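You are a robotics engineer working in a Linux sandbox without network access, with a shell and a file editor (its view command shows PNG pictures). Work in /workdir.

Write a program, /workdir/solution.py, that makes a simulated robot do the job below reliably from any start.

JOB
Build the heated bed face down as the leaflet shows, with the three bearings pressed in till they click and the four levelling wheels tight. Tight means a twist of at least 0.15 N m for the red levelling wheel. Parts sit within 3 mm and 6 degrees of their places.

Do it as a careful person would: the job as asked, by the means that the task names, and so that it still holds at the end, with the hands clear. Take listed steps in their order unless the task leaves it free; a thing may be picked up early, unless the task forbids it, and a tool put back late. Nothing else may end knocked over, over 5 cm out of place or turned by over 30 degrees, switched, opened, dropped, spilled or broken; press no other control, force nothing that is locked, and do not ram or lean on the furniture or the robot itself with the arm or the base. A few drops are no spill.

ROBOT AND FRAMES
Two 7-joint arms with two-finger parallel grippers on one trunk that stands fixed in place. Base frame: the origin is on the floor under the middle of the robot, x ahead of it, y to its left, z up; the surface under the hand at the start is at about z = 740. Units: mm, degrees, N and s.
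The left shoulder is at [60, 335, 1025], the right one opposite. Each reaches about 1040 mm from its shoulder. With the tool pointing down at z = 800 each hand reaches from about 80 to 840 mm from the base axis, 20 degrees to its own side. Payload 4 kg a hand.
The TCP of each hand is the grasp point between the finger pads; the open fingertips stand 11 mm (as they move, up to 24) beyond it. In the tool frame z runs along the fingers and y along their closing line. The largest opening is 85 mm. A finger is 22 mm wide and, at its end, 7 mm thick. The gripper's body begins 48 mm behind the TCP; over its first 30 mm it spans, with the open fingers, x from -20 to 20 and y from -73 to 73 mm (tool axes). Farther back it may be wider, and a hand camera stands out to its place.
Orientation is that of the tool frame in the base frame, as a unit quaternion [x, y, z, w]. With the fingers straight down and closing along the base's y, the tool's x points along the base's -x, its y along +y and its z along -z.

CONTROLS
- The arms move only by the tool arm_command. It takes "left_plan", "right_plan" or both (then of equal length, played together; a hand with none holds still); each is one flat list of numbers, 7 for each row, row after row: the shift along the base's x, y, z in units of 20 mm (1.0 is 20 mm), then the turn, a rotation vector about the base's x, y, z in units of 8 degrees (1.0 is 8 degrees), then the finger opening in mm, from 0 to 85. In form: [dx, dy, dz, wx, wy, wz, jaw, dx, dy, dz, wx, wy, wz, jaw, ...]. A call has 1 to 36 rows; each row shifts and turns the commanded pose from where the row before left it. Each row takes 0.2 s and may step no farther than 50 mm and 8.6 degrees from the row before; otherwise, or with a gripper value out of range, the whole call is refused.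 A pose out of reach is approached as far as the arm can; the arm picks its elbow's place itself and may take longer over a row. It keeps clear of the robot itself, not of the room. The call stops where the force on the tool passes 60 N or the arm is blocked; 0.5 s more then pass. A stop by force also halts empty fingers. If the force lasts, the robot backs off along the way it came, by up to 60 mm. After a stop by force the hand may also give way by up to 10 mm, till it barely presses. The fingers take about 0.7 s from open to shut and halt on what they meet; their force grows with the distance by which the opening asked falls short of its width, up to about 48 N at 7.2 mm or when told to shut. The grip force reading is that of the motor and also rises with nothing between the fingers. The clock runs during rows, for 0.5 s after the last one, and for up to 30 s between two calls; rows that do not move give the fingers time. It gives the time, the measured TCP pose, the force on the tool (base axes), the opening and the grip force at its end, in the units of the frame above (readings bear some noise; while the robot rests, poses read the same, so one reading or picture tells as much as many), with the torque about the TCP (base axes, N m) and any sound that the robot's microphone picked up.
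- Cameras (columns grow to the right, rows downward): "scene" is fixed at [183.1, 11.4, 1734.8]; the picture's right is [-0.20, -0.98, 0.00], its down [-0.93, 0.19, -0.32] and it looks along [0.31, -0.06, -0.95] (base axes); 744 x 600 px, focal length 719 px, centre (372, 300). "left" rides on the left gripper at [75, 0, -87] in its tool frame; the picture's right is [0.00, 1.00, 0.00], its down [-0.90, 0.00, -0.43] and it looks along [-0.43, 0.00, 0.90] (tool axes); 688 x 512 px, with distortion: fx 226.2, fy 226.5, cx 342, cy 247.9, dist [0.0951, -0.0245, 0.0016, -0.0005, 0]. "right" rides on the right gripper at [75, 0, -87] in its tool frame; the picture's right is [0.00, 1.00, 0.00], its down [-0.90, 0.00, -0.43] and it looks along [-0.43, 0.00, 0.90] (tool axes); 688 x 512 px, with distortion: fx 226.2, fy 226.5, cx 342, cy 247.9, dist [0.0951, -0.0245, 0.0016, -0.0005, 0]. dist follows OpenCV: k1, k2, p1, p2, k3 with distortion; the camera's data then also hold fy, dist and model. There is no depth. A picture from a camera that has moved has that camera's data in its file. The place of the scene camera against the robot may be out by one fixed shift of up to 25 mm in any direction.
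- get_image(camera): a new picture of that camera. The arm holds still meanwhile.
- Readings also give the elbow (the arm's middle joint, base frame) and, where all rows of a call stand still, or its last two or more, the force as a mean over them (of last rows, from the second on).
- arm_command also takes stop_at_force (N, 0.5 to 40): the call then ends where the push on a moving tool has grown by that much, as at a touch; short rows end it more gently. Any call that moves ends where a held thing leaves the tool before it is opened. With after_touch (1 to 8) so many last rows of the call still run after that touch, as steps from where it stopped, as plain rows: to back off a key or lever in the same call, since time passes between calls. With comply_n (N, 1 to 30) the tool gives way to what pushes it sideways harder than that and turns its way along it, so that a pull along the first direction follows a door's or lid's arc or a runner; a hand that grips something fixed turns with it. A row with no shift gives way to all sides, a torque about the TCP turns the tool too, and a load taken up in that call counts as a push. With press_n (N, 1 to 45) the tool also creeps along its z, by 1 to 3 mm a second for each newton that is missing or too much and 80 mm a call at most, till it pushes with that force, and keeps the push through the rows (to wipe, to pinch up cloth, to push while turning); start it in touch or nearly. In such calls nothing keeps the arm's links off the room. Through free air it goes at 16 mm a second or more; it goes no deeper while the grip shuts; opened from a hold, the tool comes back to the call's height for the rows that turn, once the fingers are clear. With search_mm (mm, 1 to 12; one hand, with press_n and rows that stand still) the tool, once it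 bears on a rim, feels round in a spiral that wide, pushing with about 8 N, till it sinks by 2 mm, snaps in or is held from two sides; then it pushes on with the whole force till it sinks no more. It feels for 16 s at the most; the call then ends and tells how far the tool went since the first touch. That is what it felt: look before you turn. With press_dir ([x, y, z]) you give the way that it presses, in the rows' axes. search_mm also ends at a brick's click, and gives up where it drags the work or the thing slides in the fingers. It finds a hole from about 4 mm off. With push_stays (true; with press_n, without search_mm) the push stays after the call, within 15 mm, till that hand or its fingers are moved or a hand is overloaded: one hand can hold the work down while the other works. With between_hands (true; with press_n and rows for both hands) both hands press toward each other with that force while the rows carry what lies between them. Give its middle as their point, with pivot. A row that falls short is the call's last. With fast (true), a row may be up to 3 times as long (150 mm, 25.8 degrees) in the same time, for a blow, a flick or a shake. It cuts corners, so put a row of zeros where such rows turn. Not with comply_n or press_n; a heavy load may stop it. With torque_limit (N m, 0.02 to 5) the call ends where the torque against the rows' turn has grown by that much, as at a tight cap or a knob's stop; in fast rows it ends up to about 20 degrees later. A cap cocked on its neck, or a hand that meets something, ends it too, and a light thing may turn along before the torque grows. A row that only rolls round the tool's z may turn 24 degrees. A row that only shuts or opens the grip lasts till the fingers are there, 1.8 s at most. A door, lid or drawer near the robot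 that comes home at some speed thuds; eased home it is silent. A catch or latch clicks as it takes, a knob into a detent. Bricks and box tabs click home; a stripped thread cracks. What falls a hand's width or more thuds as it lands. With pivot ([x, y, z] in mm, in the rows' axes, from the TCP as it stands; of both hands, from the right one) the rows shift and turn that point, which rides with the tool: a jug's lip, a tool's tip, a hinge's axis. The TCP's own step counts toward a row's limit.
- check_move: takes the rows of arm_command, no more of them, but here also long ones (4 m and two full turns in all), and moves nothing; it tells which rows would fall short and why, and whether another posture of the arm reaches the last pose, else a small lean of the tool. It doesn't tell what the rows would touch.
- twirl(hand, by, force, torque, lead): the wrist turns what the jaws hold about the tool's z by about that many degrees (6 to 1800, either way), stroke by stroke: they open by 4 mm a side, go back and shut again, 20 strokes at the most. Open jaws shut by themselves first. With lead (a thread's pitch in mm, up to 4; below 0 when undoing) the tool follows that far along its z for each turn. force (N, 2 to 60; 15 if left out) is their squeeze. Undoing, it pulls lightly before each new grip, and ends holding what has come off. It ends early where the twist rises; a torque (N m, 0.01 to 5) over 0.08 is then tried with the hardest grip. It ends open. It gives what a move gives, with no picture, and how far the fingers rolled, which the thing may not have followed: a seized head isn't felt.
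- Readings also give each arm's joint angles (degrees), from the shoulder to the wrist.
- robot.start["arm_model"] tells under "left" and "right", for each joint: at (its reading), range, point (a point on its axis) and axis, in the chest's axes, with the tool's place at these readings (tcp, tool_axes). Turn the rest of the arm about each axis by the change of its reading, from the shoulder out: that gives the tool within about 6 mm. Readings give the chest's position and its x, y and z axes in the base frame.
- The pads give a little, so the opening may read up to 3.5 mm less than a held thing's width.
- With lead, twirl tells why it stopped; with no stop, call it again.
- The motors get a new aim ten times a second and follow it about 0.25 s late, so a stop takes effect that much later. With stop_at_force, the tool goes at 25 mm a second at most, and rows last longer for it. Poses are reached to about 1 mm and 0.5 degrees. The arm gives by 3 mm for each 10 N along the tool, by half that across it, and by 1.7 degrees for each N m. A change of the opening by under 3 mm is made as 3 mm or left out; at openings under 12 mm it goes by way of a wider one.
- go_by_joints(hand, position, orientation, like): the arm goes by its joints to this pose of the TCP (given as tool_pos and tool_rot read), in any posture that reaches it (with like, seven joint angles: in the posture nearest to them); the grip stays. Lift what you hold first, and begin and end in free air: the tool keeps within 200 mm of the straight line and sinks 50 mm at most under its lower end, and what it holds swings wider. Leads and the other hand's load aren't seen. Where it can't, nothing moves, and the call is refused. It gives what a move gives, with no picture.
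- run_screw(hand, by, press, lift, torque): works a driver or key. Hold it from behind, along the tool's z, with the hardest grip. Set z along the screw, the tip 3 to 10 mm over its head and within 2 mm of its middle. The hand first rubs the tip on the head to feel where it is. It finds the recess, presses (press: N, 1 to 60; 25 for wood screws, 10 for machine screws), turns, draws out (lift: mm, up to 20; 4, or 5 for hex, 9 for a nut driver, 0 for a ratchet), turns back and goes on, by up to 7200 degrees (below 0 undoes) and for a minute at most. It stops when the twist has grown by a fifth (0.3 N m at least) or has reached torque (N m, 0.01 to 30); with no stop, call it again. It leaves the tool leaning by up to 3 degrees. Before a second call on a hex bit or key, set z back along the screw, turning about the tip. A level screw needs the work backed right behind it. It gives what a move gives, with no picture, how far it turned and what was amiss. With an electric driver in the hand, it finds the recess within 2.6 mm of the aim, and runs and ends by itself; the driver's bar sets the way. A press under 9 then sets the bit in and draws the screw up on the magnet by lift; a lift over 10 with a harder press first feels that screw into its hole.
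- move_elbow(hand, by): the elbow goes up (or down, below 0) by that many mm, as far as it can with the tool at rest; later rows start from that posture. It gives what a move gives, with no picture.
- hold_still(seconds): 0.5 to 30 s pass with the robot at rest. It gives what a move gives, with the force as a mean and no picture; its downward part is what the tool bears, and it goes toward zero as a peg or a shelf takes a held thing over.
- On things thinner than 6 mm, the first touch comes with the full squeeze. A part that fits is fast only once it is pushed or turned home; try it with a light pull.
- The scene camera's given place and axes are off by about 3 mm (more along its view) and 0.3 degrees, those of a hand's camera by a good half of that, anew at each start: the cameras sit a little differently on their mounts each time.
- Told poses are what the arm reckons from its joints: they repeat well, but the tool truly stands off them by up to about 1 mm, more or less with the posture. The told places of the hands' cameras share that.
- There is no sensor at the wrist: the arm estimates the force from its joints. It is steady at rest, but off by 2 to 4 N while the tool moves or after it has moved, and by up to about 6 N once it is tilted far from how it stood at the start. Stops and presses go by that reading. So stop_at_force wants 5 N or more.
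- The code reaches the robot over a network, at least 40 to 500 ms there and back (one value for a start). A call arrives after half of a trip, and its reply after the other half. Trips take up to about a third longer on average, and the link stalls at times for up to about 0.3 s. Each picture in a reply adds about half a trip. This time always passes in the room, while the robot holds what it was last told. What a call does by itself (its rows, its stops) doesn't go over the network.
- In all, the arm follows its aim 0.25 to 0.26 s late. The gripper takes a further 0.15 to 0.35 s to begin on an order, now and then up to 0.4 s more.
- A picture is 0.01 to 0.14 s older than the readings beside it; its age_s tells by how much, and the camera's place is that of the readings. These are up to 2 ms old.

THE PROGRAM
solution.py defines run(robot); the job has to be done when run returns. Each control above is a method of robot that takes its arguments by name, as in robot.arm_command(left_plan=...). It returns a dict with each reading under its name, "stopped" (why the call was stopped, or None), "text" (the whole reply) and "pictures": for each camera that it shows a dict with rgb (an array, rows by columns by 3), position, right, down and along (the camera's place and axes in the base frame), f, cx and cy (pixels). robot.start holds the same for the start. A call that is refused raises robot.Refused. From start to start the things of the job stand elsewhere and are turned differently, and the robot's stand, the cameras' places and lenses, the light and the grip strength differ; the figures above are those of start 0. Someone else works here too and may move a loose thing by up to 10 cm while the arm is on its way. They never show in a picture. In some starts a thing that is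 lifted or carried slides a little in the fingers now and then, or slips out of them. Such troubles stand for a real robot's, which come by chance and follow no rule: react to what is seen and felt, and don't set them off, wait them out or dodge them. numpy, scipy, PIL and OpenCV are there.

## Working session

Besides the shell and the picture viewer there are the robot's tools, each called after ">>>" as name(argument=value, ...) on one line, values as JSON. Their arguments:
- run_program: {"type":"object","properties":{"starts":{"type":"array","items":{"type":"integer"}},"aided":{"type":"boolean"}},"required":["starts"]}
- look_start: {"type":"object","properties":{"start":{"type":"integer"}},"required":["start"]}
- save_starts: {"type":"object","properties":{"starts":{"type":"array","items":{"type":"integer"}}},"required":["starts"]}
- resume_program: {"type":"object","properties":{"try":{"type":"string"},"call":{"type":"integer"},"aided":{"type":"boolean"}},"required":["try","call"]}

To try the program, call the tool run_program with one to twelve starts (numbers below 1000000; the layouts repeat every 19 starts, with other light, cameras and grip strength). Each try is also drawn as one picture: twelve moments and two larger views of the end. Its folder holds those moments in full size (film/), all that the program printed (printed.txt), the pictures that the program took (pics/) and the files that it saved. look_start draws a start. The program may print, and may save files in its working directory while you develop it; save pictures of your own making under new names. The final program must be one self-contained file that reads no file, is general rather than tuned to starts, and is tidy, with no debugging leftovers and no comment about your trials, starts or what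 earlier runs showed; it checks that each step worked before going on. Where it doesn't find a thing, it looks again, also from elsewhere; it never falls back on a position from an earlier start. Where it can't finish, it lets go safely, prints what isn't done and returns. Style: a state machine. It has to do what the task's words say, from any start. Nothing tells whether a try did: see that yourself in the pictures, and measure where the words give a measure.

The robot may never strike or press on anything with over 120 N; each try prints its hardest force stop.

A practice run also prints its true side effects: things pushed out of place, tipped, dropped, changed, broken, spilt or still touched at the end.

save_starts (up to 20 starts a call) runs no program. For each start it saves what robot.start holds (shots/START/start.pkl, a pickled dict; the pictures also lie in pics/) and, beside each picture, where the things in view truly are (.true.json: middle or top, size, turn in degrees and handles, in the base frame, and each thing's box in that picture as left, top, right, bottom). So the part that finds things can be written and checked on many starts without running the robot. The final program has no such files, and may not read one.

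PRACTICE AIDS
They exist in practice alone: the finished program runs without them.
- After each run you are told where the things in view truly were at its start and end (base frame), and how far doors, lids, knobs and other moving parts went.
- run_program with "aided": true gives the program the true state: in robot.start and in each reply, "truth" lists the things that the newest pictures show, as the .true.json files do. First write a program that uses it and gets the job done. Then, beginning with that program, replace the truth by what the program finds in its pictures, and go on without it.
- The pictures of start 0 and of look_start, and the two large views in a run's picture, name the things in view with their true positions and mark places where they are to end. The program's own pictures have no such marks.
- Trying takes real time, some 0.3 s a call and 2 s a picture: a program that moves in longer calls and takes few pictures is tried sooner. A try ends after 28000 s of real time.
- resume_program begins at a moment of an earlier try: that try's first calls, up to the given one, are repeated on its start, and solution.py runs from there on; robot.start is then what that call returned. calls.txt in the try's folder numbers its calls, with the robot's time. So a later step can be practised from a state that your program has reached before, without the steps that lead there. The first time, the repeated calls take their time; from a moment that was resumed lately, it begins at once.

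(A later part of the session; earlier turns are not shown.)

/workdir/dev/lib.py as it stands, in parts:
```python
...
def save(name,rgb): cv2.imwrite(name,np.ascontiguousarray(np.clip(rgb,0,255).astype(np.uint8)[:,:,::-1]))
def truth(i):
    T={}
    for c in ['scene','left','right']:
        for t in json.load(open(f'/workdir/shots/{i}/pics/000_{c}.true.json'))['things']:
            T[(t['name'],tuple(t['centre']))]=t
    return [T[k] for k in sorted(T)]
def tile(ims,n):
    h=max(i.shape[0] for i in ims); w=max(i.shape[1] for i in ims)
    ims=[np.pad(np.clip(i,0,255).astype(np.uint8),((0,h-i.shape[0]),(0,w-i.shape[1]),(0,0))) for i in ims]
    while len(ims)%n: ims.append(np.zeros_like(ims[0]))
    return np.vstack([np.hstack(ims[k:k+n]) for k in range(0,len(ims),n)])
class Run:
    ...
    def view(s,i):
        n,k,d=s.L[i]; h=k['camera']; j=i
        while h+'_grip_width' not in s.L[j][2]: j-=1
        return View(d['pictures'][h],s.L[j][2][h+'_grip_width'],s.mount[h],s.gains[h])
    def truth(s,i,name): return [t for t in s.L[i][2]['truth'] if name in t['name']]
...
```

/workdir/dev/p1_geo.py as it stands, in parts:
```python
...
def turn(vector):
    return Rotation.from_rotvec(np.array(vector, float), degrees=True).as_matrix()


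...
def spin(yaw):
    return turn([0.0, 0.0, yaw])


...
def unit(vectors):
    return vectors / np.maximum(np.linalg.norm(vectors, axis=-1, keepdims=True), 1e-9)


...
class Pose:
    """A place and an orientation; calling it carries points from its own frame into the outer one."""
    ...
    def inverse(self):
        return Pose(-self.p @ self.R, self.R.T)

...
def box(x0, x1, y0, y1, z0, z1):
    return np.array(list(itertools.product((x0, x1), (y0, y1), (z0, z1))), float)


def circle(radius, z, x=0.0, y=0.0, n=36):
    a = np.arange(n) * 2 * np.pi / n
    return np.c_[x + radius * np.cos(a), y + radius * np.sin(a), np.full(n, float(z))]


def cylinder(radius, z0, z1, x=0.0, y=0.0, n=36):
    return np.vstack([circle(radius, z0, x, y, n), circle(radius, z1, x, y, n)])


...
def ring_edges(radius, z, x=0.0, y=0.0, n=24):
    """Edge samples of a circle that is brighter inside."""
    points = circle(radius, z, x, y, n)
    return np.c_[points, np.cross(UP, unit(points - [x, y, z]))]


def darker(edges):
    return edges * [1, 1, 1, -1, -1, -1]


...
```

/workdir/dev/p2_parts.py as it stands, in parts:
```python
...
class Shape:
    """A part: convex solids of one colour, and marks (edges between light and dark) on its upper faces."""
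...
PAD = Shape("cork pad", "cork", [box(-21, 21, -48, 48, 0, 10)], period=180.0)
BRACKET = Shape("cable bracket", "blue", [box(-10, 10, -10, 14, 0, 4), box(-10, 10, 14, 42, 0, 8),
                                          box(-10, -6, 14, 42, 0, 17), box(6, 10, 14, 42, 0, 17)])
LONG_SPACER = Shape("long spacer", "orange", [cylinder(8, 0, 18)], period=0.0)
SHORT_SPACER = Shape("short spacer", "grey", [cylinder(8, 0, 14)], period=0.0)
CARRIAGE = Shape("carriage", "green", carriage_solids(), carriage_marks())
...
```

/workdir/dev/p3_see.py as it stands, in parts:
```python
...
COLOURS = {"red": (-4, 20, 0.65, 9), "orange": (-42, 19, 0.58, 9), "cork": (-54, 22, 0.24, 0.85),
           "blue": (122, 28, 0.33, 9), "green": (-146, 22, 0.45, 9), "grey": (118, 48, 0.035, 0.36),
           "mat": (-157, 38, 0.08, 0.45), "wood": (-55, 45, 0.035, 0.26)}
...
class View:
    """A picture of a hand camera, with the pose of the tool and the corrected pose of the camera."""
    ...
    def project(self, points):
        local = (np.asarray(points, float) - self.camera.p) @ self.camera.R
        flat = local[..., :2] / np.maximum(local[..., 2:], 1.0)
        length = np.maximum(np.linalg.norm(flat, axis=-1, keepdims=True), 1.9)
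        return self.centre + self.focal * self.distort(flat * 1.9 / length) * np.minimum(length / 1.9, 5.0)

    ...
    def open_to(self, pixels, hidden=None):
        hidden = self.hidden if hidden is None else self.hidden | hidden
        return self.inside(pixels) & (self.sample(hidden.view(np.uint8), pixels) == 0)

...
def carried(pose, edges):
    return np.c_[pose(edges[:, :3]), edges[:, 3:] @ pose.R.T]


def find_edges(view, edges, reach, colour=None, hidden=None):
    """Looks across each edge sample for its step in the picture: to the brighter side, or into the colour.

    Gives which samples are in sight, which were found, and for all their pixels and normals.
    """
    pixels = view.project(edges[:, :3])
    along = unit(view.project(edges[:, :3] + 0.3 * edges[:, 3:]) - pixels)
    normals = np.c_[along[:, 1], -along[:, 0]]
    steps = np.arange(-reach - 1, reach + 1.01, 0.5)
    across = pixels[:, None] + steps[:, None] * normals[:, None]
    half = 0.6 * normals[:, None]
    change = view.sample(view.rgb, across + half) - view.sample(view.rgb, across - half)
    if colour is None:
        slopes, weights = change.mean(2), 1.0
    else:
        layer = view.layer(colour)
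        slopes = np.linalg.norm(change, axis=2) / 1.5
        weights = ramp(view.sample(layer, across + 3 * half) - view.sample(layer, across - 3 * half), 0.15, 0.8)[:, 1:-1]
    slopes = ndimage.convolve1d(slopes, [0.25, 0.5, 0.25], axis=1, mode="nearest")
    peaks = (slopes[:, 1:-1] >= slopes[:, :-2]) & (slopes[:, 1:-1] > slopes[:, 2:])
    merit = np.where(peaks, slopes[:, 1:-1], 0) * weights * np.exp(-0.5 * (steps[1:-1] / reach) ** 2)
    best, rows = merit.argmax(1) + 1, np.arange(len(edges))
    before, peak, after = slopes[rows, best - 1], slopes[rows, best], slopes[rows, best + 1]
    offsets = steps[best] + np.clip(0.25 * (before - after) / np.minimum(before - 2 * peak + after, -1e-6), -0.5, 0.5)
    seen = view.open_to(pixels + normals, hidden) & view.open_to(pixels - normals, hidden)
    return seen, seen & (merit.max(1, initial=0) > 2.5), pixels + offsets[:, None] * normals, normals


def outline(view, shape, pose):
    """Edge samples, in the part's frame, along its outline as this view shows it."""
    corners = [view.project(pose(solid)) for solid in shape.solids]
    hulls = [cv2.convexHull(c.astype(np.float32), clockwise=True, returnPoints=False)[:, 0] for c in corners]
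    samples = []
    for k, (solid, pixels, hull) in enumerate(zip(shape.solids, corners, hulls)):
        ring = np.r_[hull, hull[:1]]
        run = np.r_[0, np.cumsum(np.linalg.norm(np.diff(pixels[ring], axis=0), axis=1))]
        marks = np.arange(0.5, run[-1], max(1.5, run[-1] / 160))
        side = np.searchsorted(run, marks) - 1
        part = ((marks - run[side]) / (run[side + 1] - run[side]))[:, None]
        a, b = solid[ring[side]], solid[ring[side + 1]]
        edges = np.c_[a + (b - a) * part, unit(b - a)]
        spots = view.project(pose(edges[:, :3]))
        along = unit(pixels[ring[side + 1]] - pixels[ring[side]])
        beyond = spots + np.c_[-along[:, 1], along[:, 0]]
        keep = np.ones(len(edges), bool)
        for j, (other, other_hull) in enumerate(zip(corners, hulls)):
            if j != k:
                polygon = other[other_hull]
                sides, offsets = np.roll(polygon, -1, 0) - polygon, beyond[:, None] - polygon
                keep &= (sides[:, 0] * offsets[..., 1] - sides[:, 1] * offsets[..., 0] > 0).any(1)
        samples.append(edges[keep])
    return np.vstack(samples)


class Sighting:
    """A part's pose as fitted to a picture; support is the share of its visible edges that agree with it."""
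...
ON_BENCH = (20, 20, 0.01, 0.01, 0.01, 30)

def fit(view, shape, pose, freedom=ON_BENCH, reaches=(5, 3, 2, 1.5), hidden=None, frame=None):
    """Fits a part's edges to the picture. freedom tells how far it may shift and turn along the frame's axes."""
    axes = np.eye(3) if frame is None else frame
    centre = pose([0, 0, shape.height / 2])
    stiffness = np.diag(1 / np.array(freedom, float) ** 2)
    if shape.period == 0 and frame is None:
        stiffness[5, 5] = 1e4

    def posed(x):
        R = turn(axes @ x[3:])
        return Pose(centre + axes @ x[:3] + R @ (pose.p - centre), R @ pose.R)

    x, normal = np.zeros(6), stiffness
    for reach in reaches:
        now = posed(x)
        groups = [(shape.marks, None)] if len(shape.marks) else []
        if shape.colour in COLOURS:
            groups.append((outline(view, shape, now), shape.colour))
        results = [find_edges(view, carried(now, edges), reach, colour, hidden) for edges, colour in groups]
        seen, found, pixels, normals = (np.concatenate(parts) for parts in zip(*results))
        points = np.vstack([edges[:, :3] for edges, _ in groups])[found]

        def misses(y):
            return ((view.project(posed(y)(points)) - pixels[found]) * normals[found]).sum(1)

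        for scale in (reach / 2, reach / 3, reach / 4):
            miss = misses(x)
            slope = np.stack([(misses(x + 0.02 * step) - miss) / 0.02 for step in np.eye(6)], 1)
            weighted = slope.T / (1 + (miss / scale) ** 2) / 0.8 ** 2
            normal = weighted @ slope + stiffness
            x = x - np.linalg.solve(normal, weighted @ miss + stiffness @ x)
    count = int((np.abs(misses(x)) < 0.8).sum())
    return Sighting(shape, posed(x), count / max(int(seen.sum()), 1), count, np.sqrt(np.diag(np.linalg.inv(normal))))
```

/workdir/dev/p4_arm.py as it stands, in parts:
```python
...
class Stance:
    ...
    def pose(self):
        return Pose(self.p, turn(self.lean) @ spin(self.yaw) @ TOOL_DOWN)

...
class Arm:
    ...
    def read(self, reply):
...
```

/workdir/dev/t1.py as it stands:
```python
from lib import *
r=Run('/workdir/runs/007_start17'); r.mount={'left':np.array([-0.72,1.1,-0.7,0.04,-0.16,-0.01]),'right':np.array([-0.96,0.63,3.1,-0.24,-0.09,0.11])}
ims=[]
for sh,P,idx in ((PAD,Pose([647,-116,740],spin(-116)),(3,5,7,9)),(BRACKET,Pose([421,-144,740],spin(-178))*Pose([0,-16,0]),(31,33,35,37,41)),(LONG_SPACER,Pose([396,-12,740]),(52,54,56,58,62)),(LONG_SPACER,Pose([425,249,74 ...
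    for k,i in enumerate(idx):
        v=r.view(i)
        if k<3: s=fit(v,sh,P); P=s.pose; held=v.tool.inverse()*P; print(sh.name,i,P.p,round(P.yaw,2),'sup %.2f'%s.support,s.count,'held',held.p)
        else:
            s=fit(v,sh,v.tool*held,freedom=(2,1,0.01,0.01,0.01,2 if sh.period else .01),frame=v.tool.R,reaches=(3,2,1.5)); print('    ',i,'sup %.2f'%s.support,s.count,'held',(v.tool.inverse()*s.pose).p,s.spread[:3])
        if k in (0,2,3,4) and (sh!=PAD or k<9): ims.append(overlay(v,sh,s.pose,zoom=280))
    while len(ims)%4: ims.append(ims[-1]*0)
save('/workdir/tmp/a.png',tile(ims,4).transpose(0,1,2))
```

View /workdir/tmp/a.png

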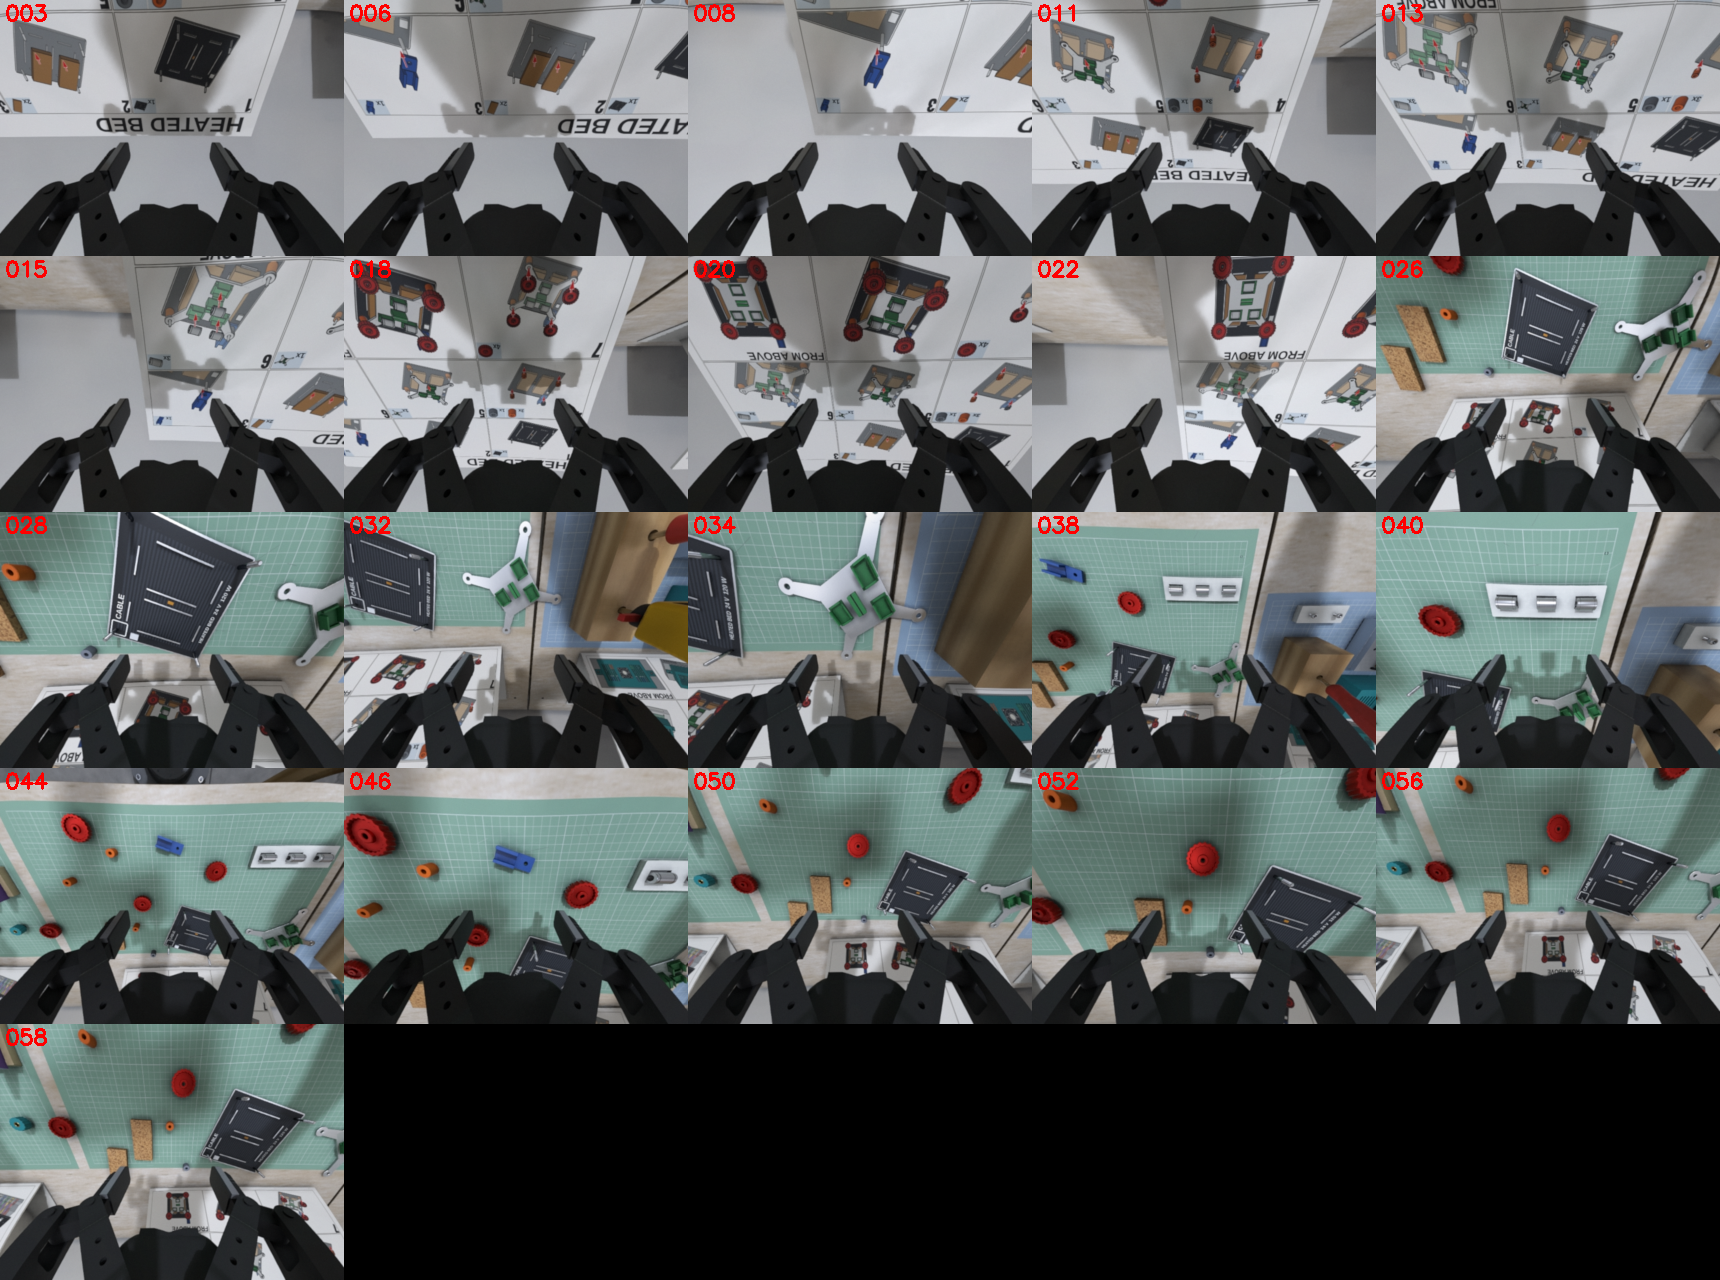

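```bash
cd /workdir/dev; cat > /tmp/s.py <<'E'
import sys; sys.path.insert(0,'/workdir/dev')
from lib import *
def V(run,i,h='left'):
    d=json.load(open(f'/workdir/runs/{run}/pics/{i:03d}_{h}.json')); d['rgb']=cv2.imread(f'/workdir/runs/{run}/pics/{i:03d}_{h}.png')[:,:,::-1]
    return View(d,85,np.zeros(6),(1,1,1))
a=V('003_start3',34).rgb[20:310,170:490]; b=V('003_start3',40).rgb[120:240,260:550]
save('/workdir/tmp/a.png',tile([cv2.resize(a,None,fx=3,fy=3,interpolation=cv2.INTER_CUBIC),cv2.resize(b,None,fx=3.3,fy=3.3,interpolation=cv2.INTER_CUBIC)],1))
for t in truth(3):
    if 'bearing' in t['name'] or 'carr' in t['name']: print(t)
E
python3 /tmp/s.py
```

```text
{'name': 'bed carriage', 'centre': [662.0, 307.0, 751.0], 'size': [144.0, 144.0, 22.0], 'yaw': 33.0, 'tilt': 0, 'foot_top_z': [740.0, 762.0], 'box': [597, 235, 711, 336]}
{'name': 'linear bearing', 'centre': [447.0, 192.0, 752.0], 'size': [24.0, 15.0, 15.0], 'yaw': -91.0, 'tilt': 11, 'foot_top_z': [744.0, 761.0], 'box': [653, 141, 687, 155]}
{'name': 'linear bearing', 'centre': [448.0, 242.0, 752.0], 'size': [24.0, 15.0, 15.0], 'yaw': -91.0, 'tilt': 11, 'foot_top_z': [744.0, 761.0], 'box': [692, 142, 715, 156]}
{'name': 'linear bearing', 'centre': [448.0, 292.0, 752.0], 'size': [24.0, 15.0, 15.0], 'yaw': -91.0, 'tilt': 11, 'foot_top_z': [744.0, 761.0]}
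```

View /workdir/tmp/a.png

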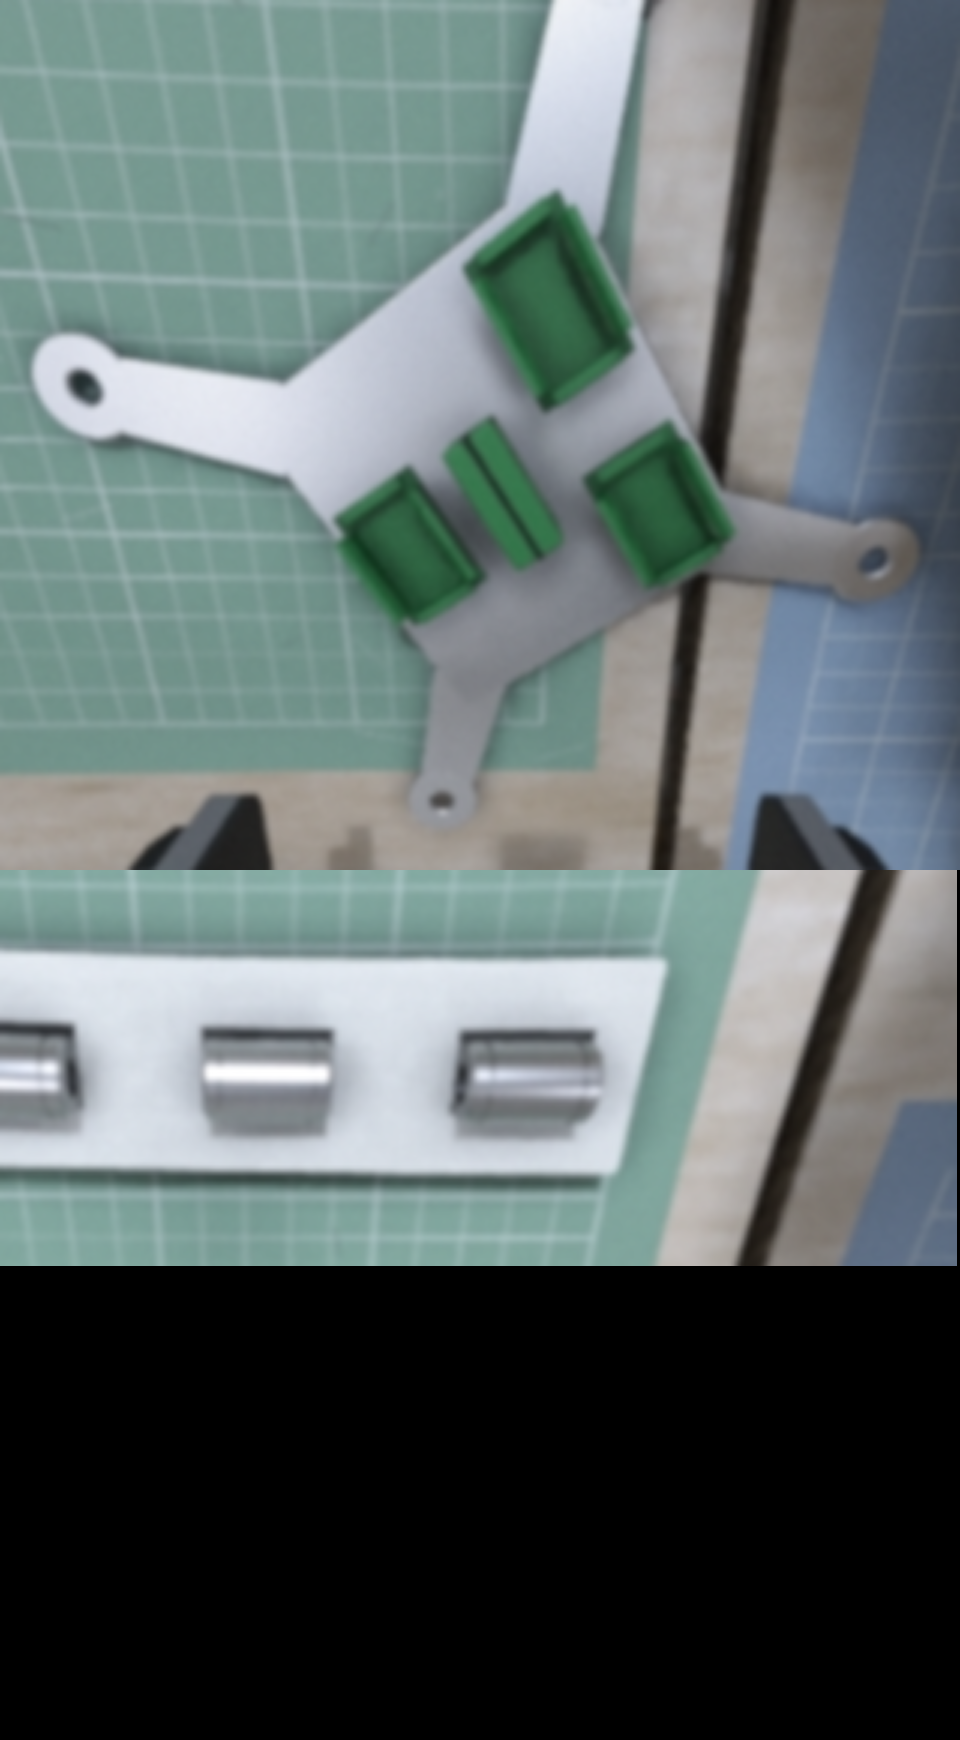

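```bash
cd /workdir/dev; python3 - <<'E'
s=open('p3_see.py').read()
a=s.index('def fit(view')
s=s[:a]+'''def fit(view, shape, pose, freedom=ON_BENCH, reaches=(5, 3, 2, 1.5), hidden=None, frame=None):
    """Fits a part's edges to the picture. freedom tells how far it may shift and turn along the frame's axes.

    Blur makes bright things look a little larger, so each kind of edge may also swell as a whole.
    """
    axes = np.eye(3) if frame is None else frame
    centre = pose([0, 0, shape.height / 2])
    stiffness = np.diag(1 / np.r_[freedom, 0.4, 0.4] ** 2)
    if shape.period == 0 and frame is None:
        stiffness[5, 5] = 1e4

    def posed(x):
        R = turn(axes @ x[3:6])
        return Pose(centre + axes @ x[:3] + R @ (pose.p - centre), R @ pose.R)

    x, normal = np.zeros(8), stiffness
    for reach in reaches:
        now = posed(x)
        groups = [(shape.marks, None), (outline(view, shape, now), shape.colour)]
        results = [find_edges(view, carried(now, edges), reach, colour, hidden) for edges, colour in groups]
        seen, found, pixels, normals = (np.concatenate(parts) for parts in zip(*results))
        points = np.vstack([edges[:, :3] for edges, _ in groups])[found]
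        kinds = np.repeat([6, 7], [len(edges) for edges, _ in groups])[found]

        def misses(y):
            return ((view.project(posed(y)(points)) - pixels[found]) * normals[found]).sum(1) + y[kinds]

        for scale in (reach / 2, reach / 3, reach / 4):
            miss = misses(x)
            slope = np.stack([(misses(x + 0.02 * step) - miss) / 0.02 for step in np.eye(8)], 1)
            weighted = slope.T / (1 + (miss / scale) ** 2) / 0.8 ** 2
            normal = weighted @ slope + stiffness
            x = x - np.linalg.solve(normal, weighted @ miss + stiffness @ x)
    count = int((np.abs(misses(x)) < 0.8).sum())
    sighting = Sighting(shape, posed(x), count / max(int(seen.sum()), 1), count, np.sqrt(np.diag(np.linalg.inv(normal))))
    sighting.swell = x[6:]
    return sighting
'''
s=s.replace('''    corners = [view.project(pose(solid)) for solid in shape.solids]
''','''    if shape.colour not in COLOURS:
        return np.zeros((0, 6))
    corners = [view.project(pose(solid)) for solid in shape.solids]
''')
s=s.replace('''    pixels = view.project(edges[:, :3])
    along = unit(view.project(edges[:, :3] + 0.3''','''    pixels = view.project(edges[:, :3])
    if len(edges) == 0:
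        return np.zeros(0, bool), np.zeros(0, bool), pixels, pixels
    along = unit(view.project(edges[:, :3] + 0.3''')
open('p3_see.py','w').write(s)
s=open('p2_parts.py').read()
s=s.replace('[cylinder(8, 0, 18)], period','[cylinder(7.9, 0, 18)], darker(ring_edges(3.1, 18)), period').replace('[cylinder(8, 0, 14)], period','[cylinder(7.9, 0, 14)], darker(ring_edges(3.1, 14)), period')
s=s.replace('box(6, 10, 14, 42, 0, 17)])','box(6, 10, 14, 42, 0, 17)])')
open('p2_parts.py','w').write(s)
E
sed -i "s/'held',held.p)/'held',held.p,s.swell)/; s/s.spread\[:3\])/s.spread[:3],s.swell)/" t1.py; python3 t1.py
```

```text
cork pad 3 [ 646.79 -116.15  740.  ] -116.42 sup 0.94 150 held [57.14 -0.3  75.08] [0.   0.43]
cork pad 5 [ 647.17 -116.42  740.  ] -116.34 sup 0.94 150 held [-0.17 -0.1  23.74] [0.  0.2]
cork pad 7 [ 647.05 -116.67  740.  ] -116.33 sup 0.96 118 held [-0.2  -0.28 24.05] [0.   0.11]
     9 sup 0.98 120 held [-0.23 -0.25 24.05] [0.07 0.06 0.01] [0.   0.14]
cable bracket 31 [ 419.87 -128.78  740.  ] -177.99 sup 0.89 187 held [80.47 -0.42 75.4 ] [ 0.   -0.23]
cable bracket 33 [ 420.32 -130.18  740.  ] -178.13 sup 0.77 168 held [23.97 -0.25 28.33] [ 0.   -0.25]
cable bracket 35 [ 420.44 -130.21  740.  ] -178.4 sup 0.70 85 held [24.03 -0.17 28.52] [ 0.   -0.22]
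     37 sup 0.73 86 held [23.84 -0.21 28.52] [0.12 0.07 0.01] [ 0.  -0.4]
     41 sup 0.71 87 held [23.98 -0.19 28.52] [0.12 0.08 0.01] [ 0.   -0.29]
long spacer 52 [396.51 -12.47 740.  ] 0.0 sup 0.96 81 held [55.28  0.33 74.74] [-0.16  0.06]
long spacer 54 [396.55 -12.53 740.  ] -0.0 sup 0.91 94 held [ 0.26 -0.13 31.04] [-0.27  0.19]
long spacer 56 [396.16 -12.89 740.  ] -0.0 sup 0.85 46 held [-0.19 -0.11 30.98] [-0.11  0.49]
     58 sup 0.89 48 held [-0.21 -0.09 30.98] [0.1  0.16 0.01] [-0.1   0.62]
     62 sup 0.85 46 held [ 0.02 -0.27 30.98] [0.12 0.14 0.01] [-0.46  0.5 ]
long spacer 95 [424.72 248.53 740.  ] 0.0 sup 1.00 82 held [54.33  0.06 74.86] [-0.27  0.12]
long spacer 97 [424.78 248.77 740.  ] -0.0 sup 0.79 80 held [-0.14  0.38 30.72] [-0.04  0.43]
long spacer 99 [425.25 248.72 740.  ] -0.0 sup 0.65 33 held [-0.3  -0.04 30.83] [-0.29  0.2 ]
     101 sup 0.69 35 held [-0.36 -0.08 30.83] [0.16 0.18 0.01] [-0.26  0.27]
     105 sup 0.83 44 held [-0.06  0.14 30.83] [0.11 0.18 0.01] [-0.41  0.58]
short spacer 116 [375.73 189.88 740.  ] -0.0 sup 0.80 64 held [53.42  1.61 75.46] [-0.21  0.8 ]
short spacer 118 [375.92 189.78 740.  ] -0.0 sup 0.60 58 held [-0.98  1.   27.94] [-0.31 -0.07]
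short spacer 120 [376.81 190.45 740.  ] -0.0 sup 0.71 36 held [-0.92 -0.05 28.01] [0.08 0.47]
     122 sup 0.72 36 held [-0.95  0.02 28.01] [0.15 0.15 0.01] [0.14 0.49]
     126 sup 0.65 33 held [-1.06 -0.06 28.01] [0.14 0.19 0.01] [-0.03  0.48]
```

```bash
cd /workdir/dev; cat >> lib.py <<'E'
def rect(v,pose,z,x0,x1,y0,y1,s=10,grid=5,gain=1.3):
    xs=np.arange(x0,x1,1/s); ys=np.arange(y1,y0,-1/s); X,Y=np.meshgrid(xs,ys)
    px=v.project(pose(np.stack([X,Y,X*0+z],-1))).astype(np.float32)
    im=np.clip(cv2.remap(v.rgb,px[...,0],px[...,1],cv2.INTER_CUBIC)*gain,0,255)
    for x in np.arange(np.ceil(x0/grid)*grid,x1,grid):
        for y in np.arange(np.ceil(y0/grid)*grid,y1,grid):
            cv2.circle(im,(int(round((x-x0)*s)),int(round((y1-y)*s))),2 if x==0 or y==0 else 1,(255,0,0) if x==0 or y==0 else (255,255,0),-1)
    return im
def wire(v,solids,pose,c,size,zoom,gain=1.5):
    o=np.round(v.project(pose(c))-size/2); M=np.array([[zoom,0,-o[0]*zoom],[0,zoom,-o[1]*zoom]],float)
    im=cv2.warpAffine(np.clip(v.rgb*gain,0,255),M,(int(size*zoom),)*2,flags=cv2.INTER_CUBIC)
    for s in solids:
        q=np.round((v.project(pose(s))-o)*zoom).astype(int)
        if len(s)==8:
            for i in range(8):
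                for b in (1,2,4):
                    if not i&b: cv2.line(im,tuple(q[i].tolist()),tuple(q[i|b].tolist()),(255,255,0),1)
        else:
            for p in q: cv2.circle(im,tuple(p.tolist()),1,(255,255,0),-1)
    return im
E
cat > /tmp/s.py <<'E'
import sys; sys.path.insert(0,'/workdir/dev')
from lib import *
r=Run('/workdir/runs/007_start17'); r.mount={'left':np.array([-0.72,1.1,-0.7,0.04,-0.16,-0.01]),'right':np.array([-0.96,0.63,3.1,-0.24,-0.09,0.11])}
P=Pose([419.87,-128.78,740],spin(-178))
ims=[rect(r.view(i),P,z,-15,15,-15,50,gain=2) for i,z in ((31,4),(33,4),(35,4),(31,17),(33,17),(35,17))]
save('/workdir/tmp/a.png',tile(ims,6))
E
python3 /tmp/s.py
```

```text
(no output)
```

View /workdir/tmp/a.png

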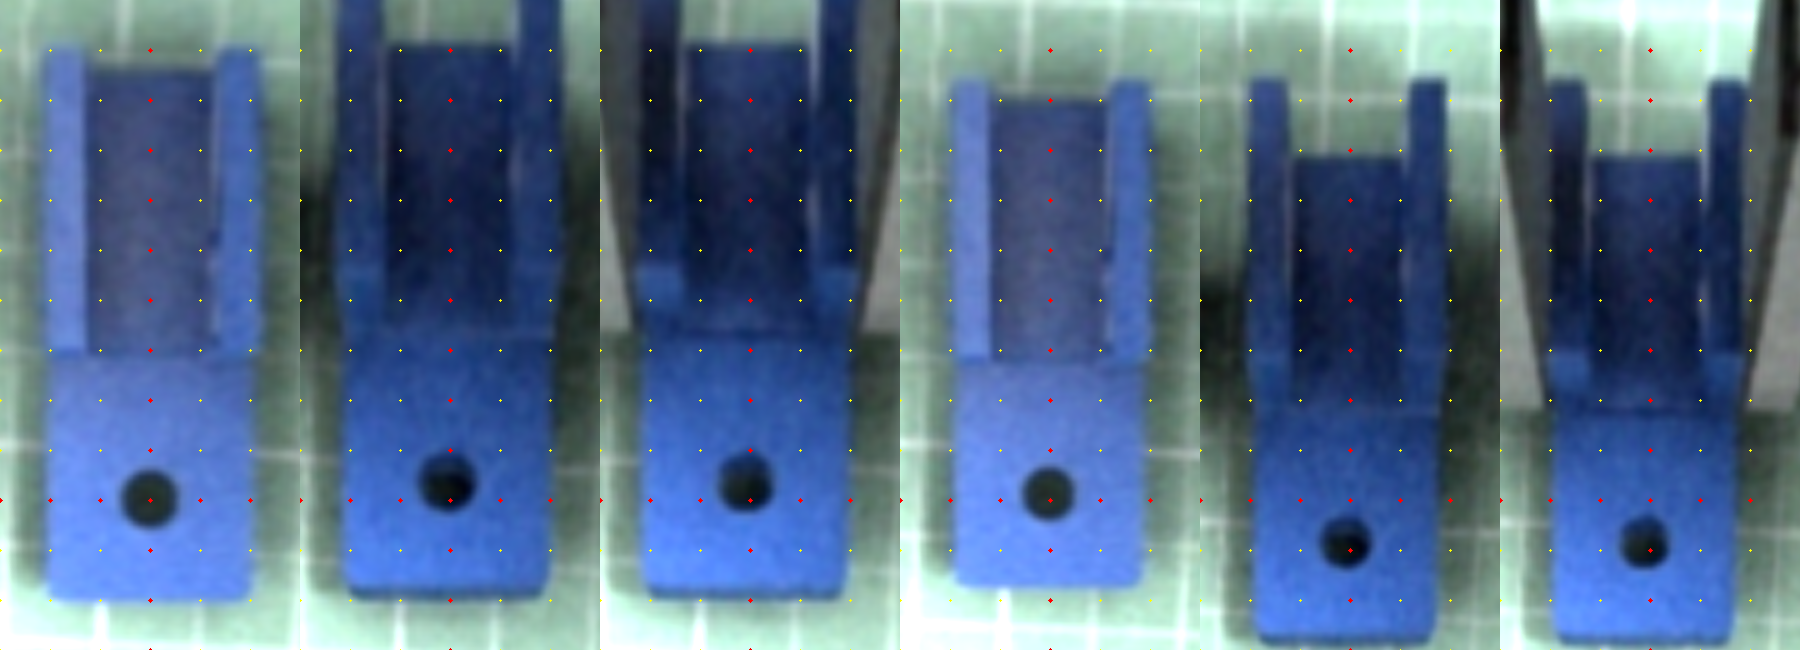

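```bash
cd /workdir/dev; cat > /tmp/s.py <<'E'
import sys; sys.path.insert(0,'/workdir/dev')
from lib import *
def V(run,f):
    d=json.load(open(f[:-3]+'json')); d['rgb']=cv2.imread(f)[:,:,::-1]
    return View(d,85,np.zeros(6),(1,1,1))
t=[t for t in truth(3) if 'bracket' in t['name']][0]; print(t)
P=Pose([*t['centre'][:2],740],spin(t['yaw']))*Pose([0,-16,0])
ims=[]
for f in sorted(glob.glob('/workdir/runs/00[34]_start3/pics/0[0-9][0-9]_[lr]*.png')):
    v=V(0,f); c=P([0,16,8]); d=np.linalg.norm(c-v.camera.p)
    if v.open_to(v.project(c[None]))[0] and d<260:
        size=int(226*80/d*1.2); print(f,d,v.camera.p-c)
        ims+=[wire(v,[],P,[0,16,8],size,400/size),wire(v,BRACKET.solids,P,[0,16,8],size,400/size)]
r=Run('/workdir/runs/007_start17'); r.mount={'left':np.array([-0.72,1.1,-0.7,0.04,-0.16,-0.01]),'right':np.array([-0.96,0.63,3.1,-0.24,-0.09,0.11])}
save('/workdir/tmp/a.png',tile(ims,4))
E
python3 /tmp/s.py; grep -i -A1 "truth" /workdir/runs/007_start17/dbg.txt | cut -c1-250
```

```text
{'name': 'cable bracket', 'centre': [423.0, 4.0, 748.0], 'size': [20.0, 52.0, 17.0], 'yaw': 162.0, 'tilt': 0, 'foot_top_z': [740.0, 757.0], 'box': [483, 109, 535, 145]}
/workdir/runs/003_start3/pics/044_left.png 240.40488763750204 [-15.5   1.5 239.9]
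/workdir/runs/003_start3/pics/046_left.png 156.69189513181598 [-24.9  -0.5 154.7]
/workdir/runs/004_start3/pics/033_left.png 69.52373695364773 [-52.5  19.7  41.1]
/workdir/runs/004_start3/pics/040_right.png 144.39646810085074 [ -38.1 -133.2   40.7]
/workdir/runs/004_start3/pics/050_right.png 68.37272848146398 [-26.7 -47.5  41.3]
   truth [([579.0, 55.0, 748.0], -93.0, 0), ([733.0, -287.0, 745.0], -78.0, 0)]
pick (733, -287) w 42.0 38.7 F [0.1 1.3 2.8] call 21
--
   truth [([579.0, 55.0, 748.0], -93.0, 0), ([576.0, -5.0, 748.0], -93.0, 0)]
pick [ 421.35 -153.99  740.  ] w 19.9 39.6 F [-0.2  0.1  0.7] call 35
--
   truth [([660.0, 80.0, 749.0], -92.0, 0)]
pick (396, -12) w 14.1 40.0 F [-1.1  1.   0.5] call 56
--
   truth [([377.0, 190.0, 747.0], -126.0, 0), ([430.0, 26.0, 749.0], 133.0, 0), ([425.0, 249.0, 749.0], 2.0, 0), ([612.0, -63.0, 748.0], -58.0, 90)]
pick (430, 26) w 13.7 39.8 F [-0.5  1.4  0.8] call 77
--
   truth [([377.0, 190.0, 747.0], -126.0, 0), ([522.0, -43.0, 752.0], 81.0, 0), ([425.0, 249.0, 749.0], 2.0, 0), ([610.0, -66.0, 747.0], -62.0, 90)]
pick (425, 249) w 13.7 39.8 F [-0.7 -1.   0.5] call 99
--
   truth [([377.0, 190.0, 747.0], -126.0, 0), ([522.0, -42.0, 752.0], 82.0, 0), ([516.0, 82.0, 752.0], 72.0, 0), ([610.0, -66.0, 747.0], -62.0, 90)]
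pick (377, 190) w 13.1 24.9 F [-1.9 -2.1  2. ] call 120
--
   truth [([639.0, 87.0, 754.0], 159.0, 0), ([522.0, -42.0, 752.0], 82.0, 0), ([516.0, 82.0, 752.0], 72.0, 0), ([610.0, -66.0, 747.0], -62.0, 90)]
   truth [([656.0, 87.0, 749.0], -92.0, 0)]
end 133
```

View /workdir/tmp/a.png

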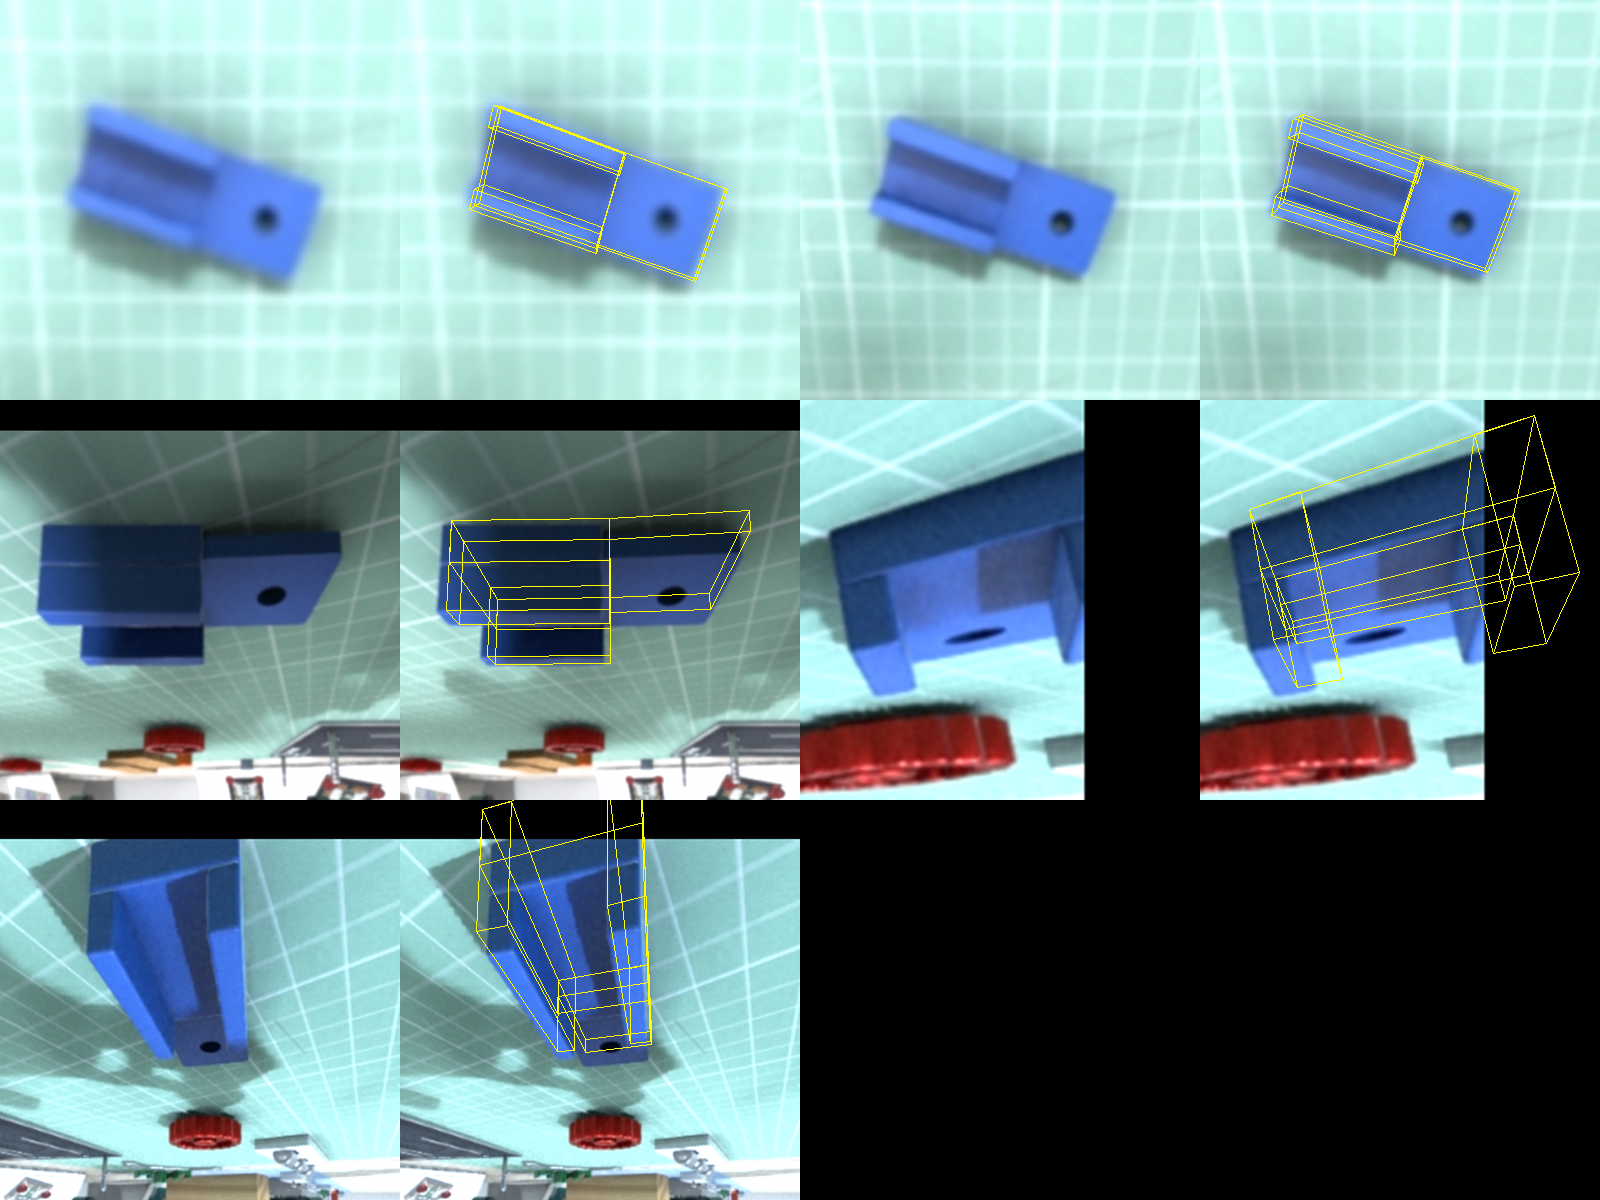

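```bash
cd /workdir/dev; python3 - <<'E'
s=open('p2_parts.py').read()
s=s.replace('[box(-10, 10, -10, 14, 0, 4), box(-10, 10, 14, 42, 0, 8),','[box(-10, 10, -10, 14, 3, 7), box(-10, 10, 14, 42, 0, 7),')
open('p2_parts.py','w').write(s)
E
python3 t1.py | sed -n 5,9p
cat > /tmp/s.py <<'E'
import sys; sys.path.insert(0,'/workdir/dev')
from lib import *
def V(run,i,h='left'):
    d=json.load(open(f'/workdir/runs/{run}/pics/{i:03d}_{h}.json')); d['rgb']=cv2.imread(f'/workdir/runs/{run}/pics/{i:03d}_{h}.png')[:,:,::-1]
    return View(d,85,np.zeros(6),(1,1,1))
v=V('003_start3',34); P=Pose([662,307,740],spin(33))
C=Shape('c','x',CARRIAGE.solids,CARRIAGE.marks); s=fit(v,C,P,freedom=(20,20,3,1,1,30)); print(s.pose.p,s.pose.yaw,s.support,v.camera.p-s.pose.p, s.pose.inverse()(v.camera.p))
a=rect(v,s.pose,3,-80,80,-80,80,s=7,gain=1.1)
v=V('003_start3',40); P=Pose([448,242,740],spin(-91)); print(P.inverse()(v.camera.p))
b=rect(v,P,7,-80,80,-30,30,s=7,gain=1.0)
save('/workdir/tmp/a.png',np.vstack([a,b]))
E
python3 /tmp/s.py
```

```text
cable bracket 31 [ 419.91 -129.01  740.  ] -177.98 sup 0.90 190 held [80.24 -0.39 75.4 ] [ 0.   -0.09]
cable bracket 33 [ 420.27 -129.11  740.  ] -178.12 sup 0.83 180 held [25.04 -0.26 28.33] [ 0.   -0.13]
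cable bracket 35 [ 420.44 -129.15  740.  ] -178.28 sup 0.76 94 held [25.08 -0.12 28.52] [ 0.  -0.1]
     37 sup 0.89 110 held [25.03 -0.16 28.52] [0.1  0.06 0.01] [ 0.   -0.09]
     41 sup 0.77 95 held [25.14 -0.13 28.52] [0.09 0.06 0.01] [ 0.   -0.01]
[662.15 305.16 740.23] 33.09812416594168 1.0 [-25.85   1.94 161.27] [-20.12  16.   161.31]
[  0.74 -25.49 163.2 ]
```

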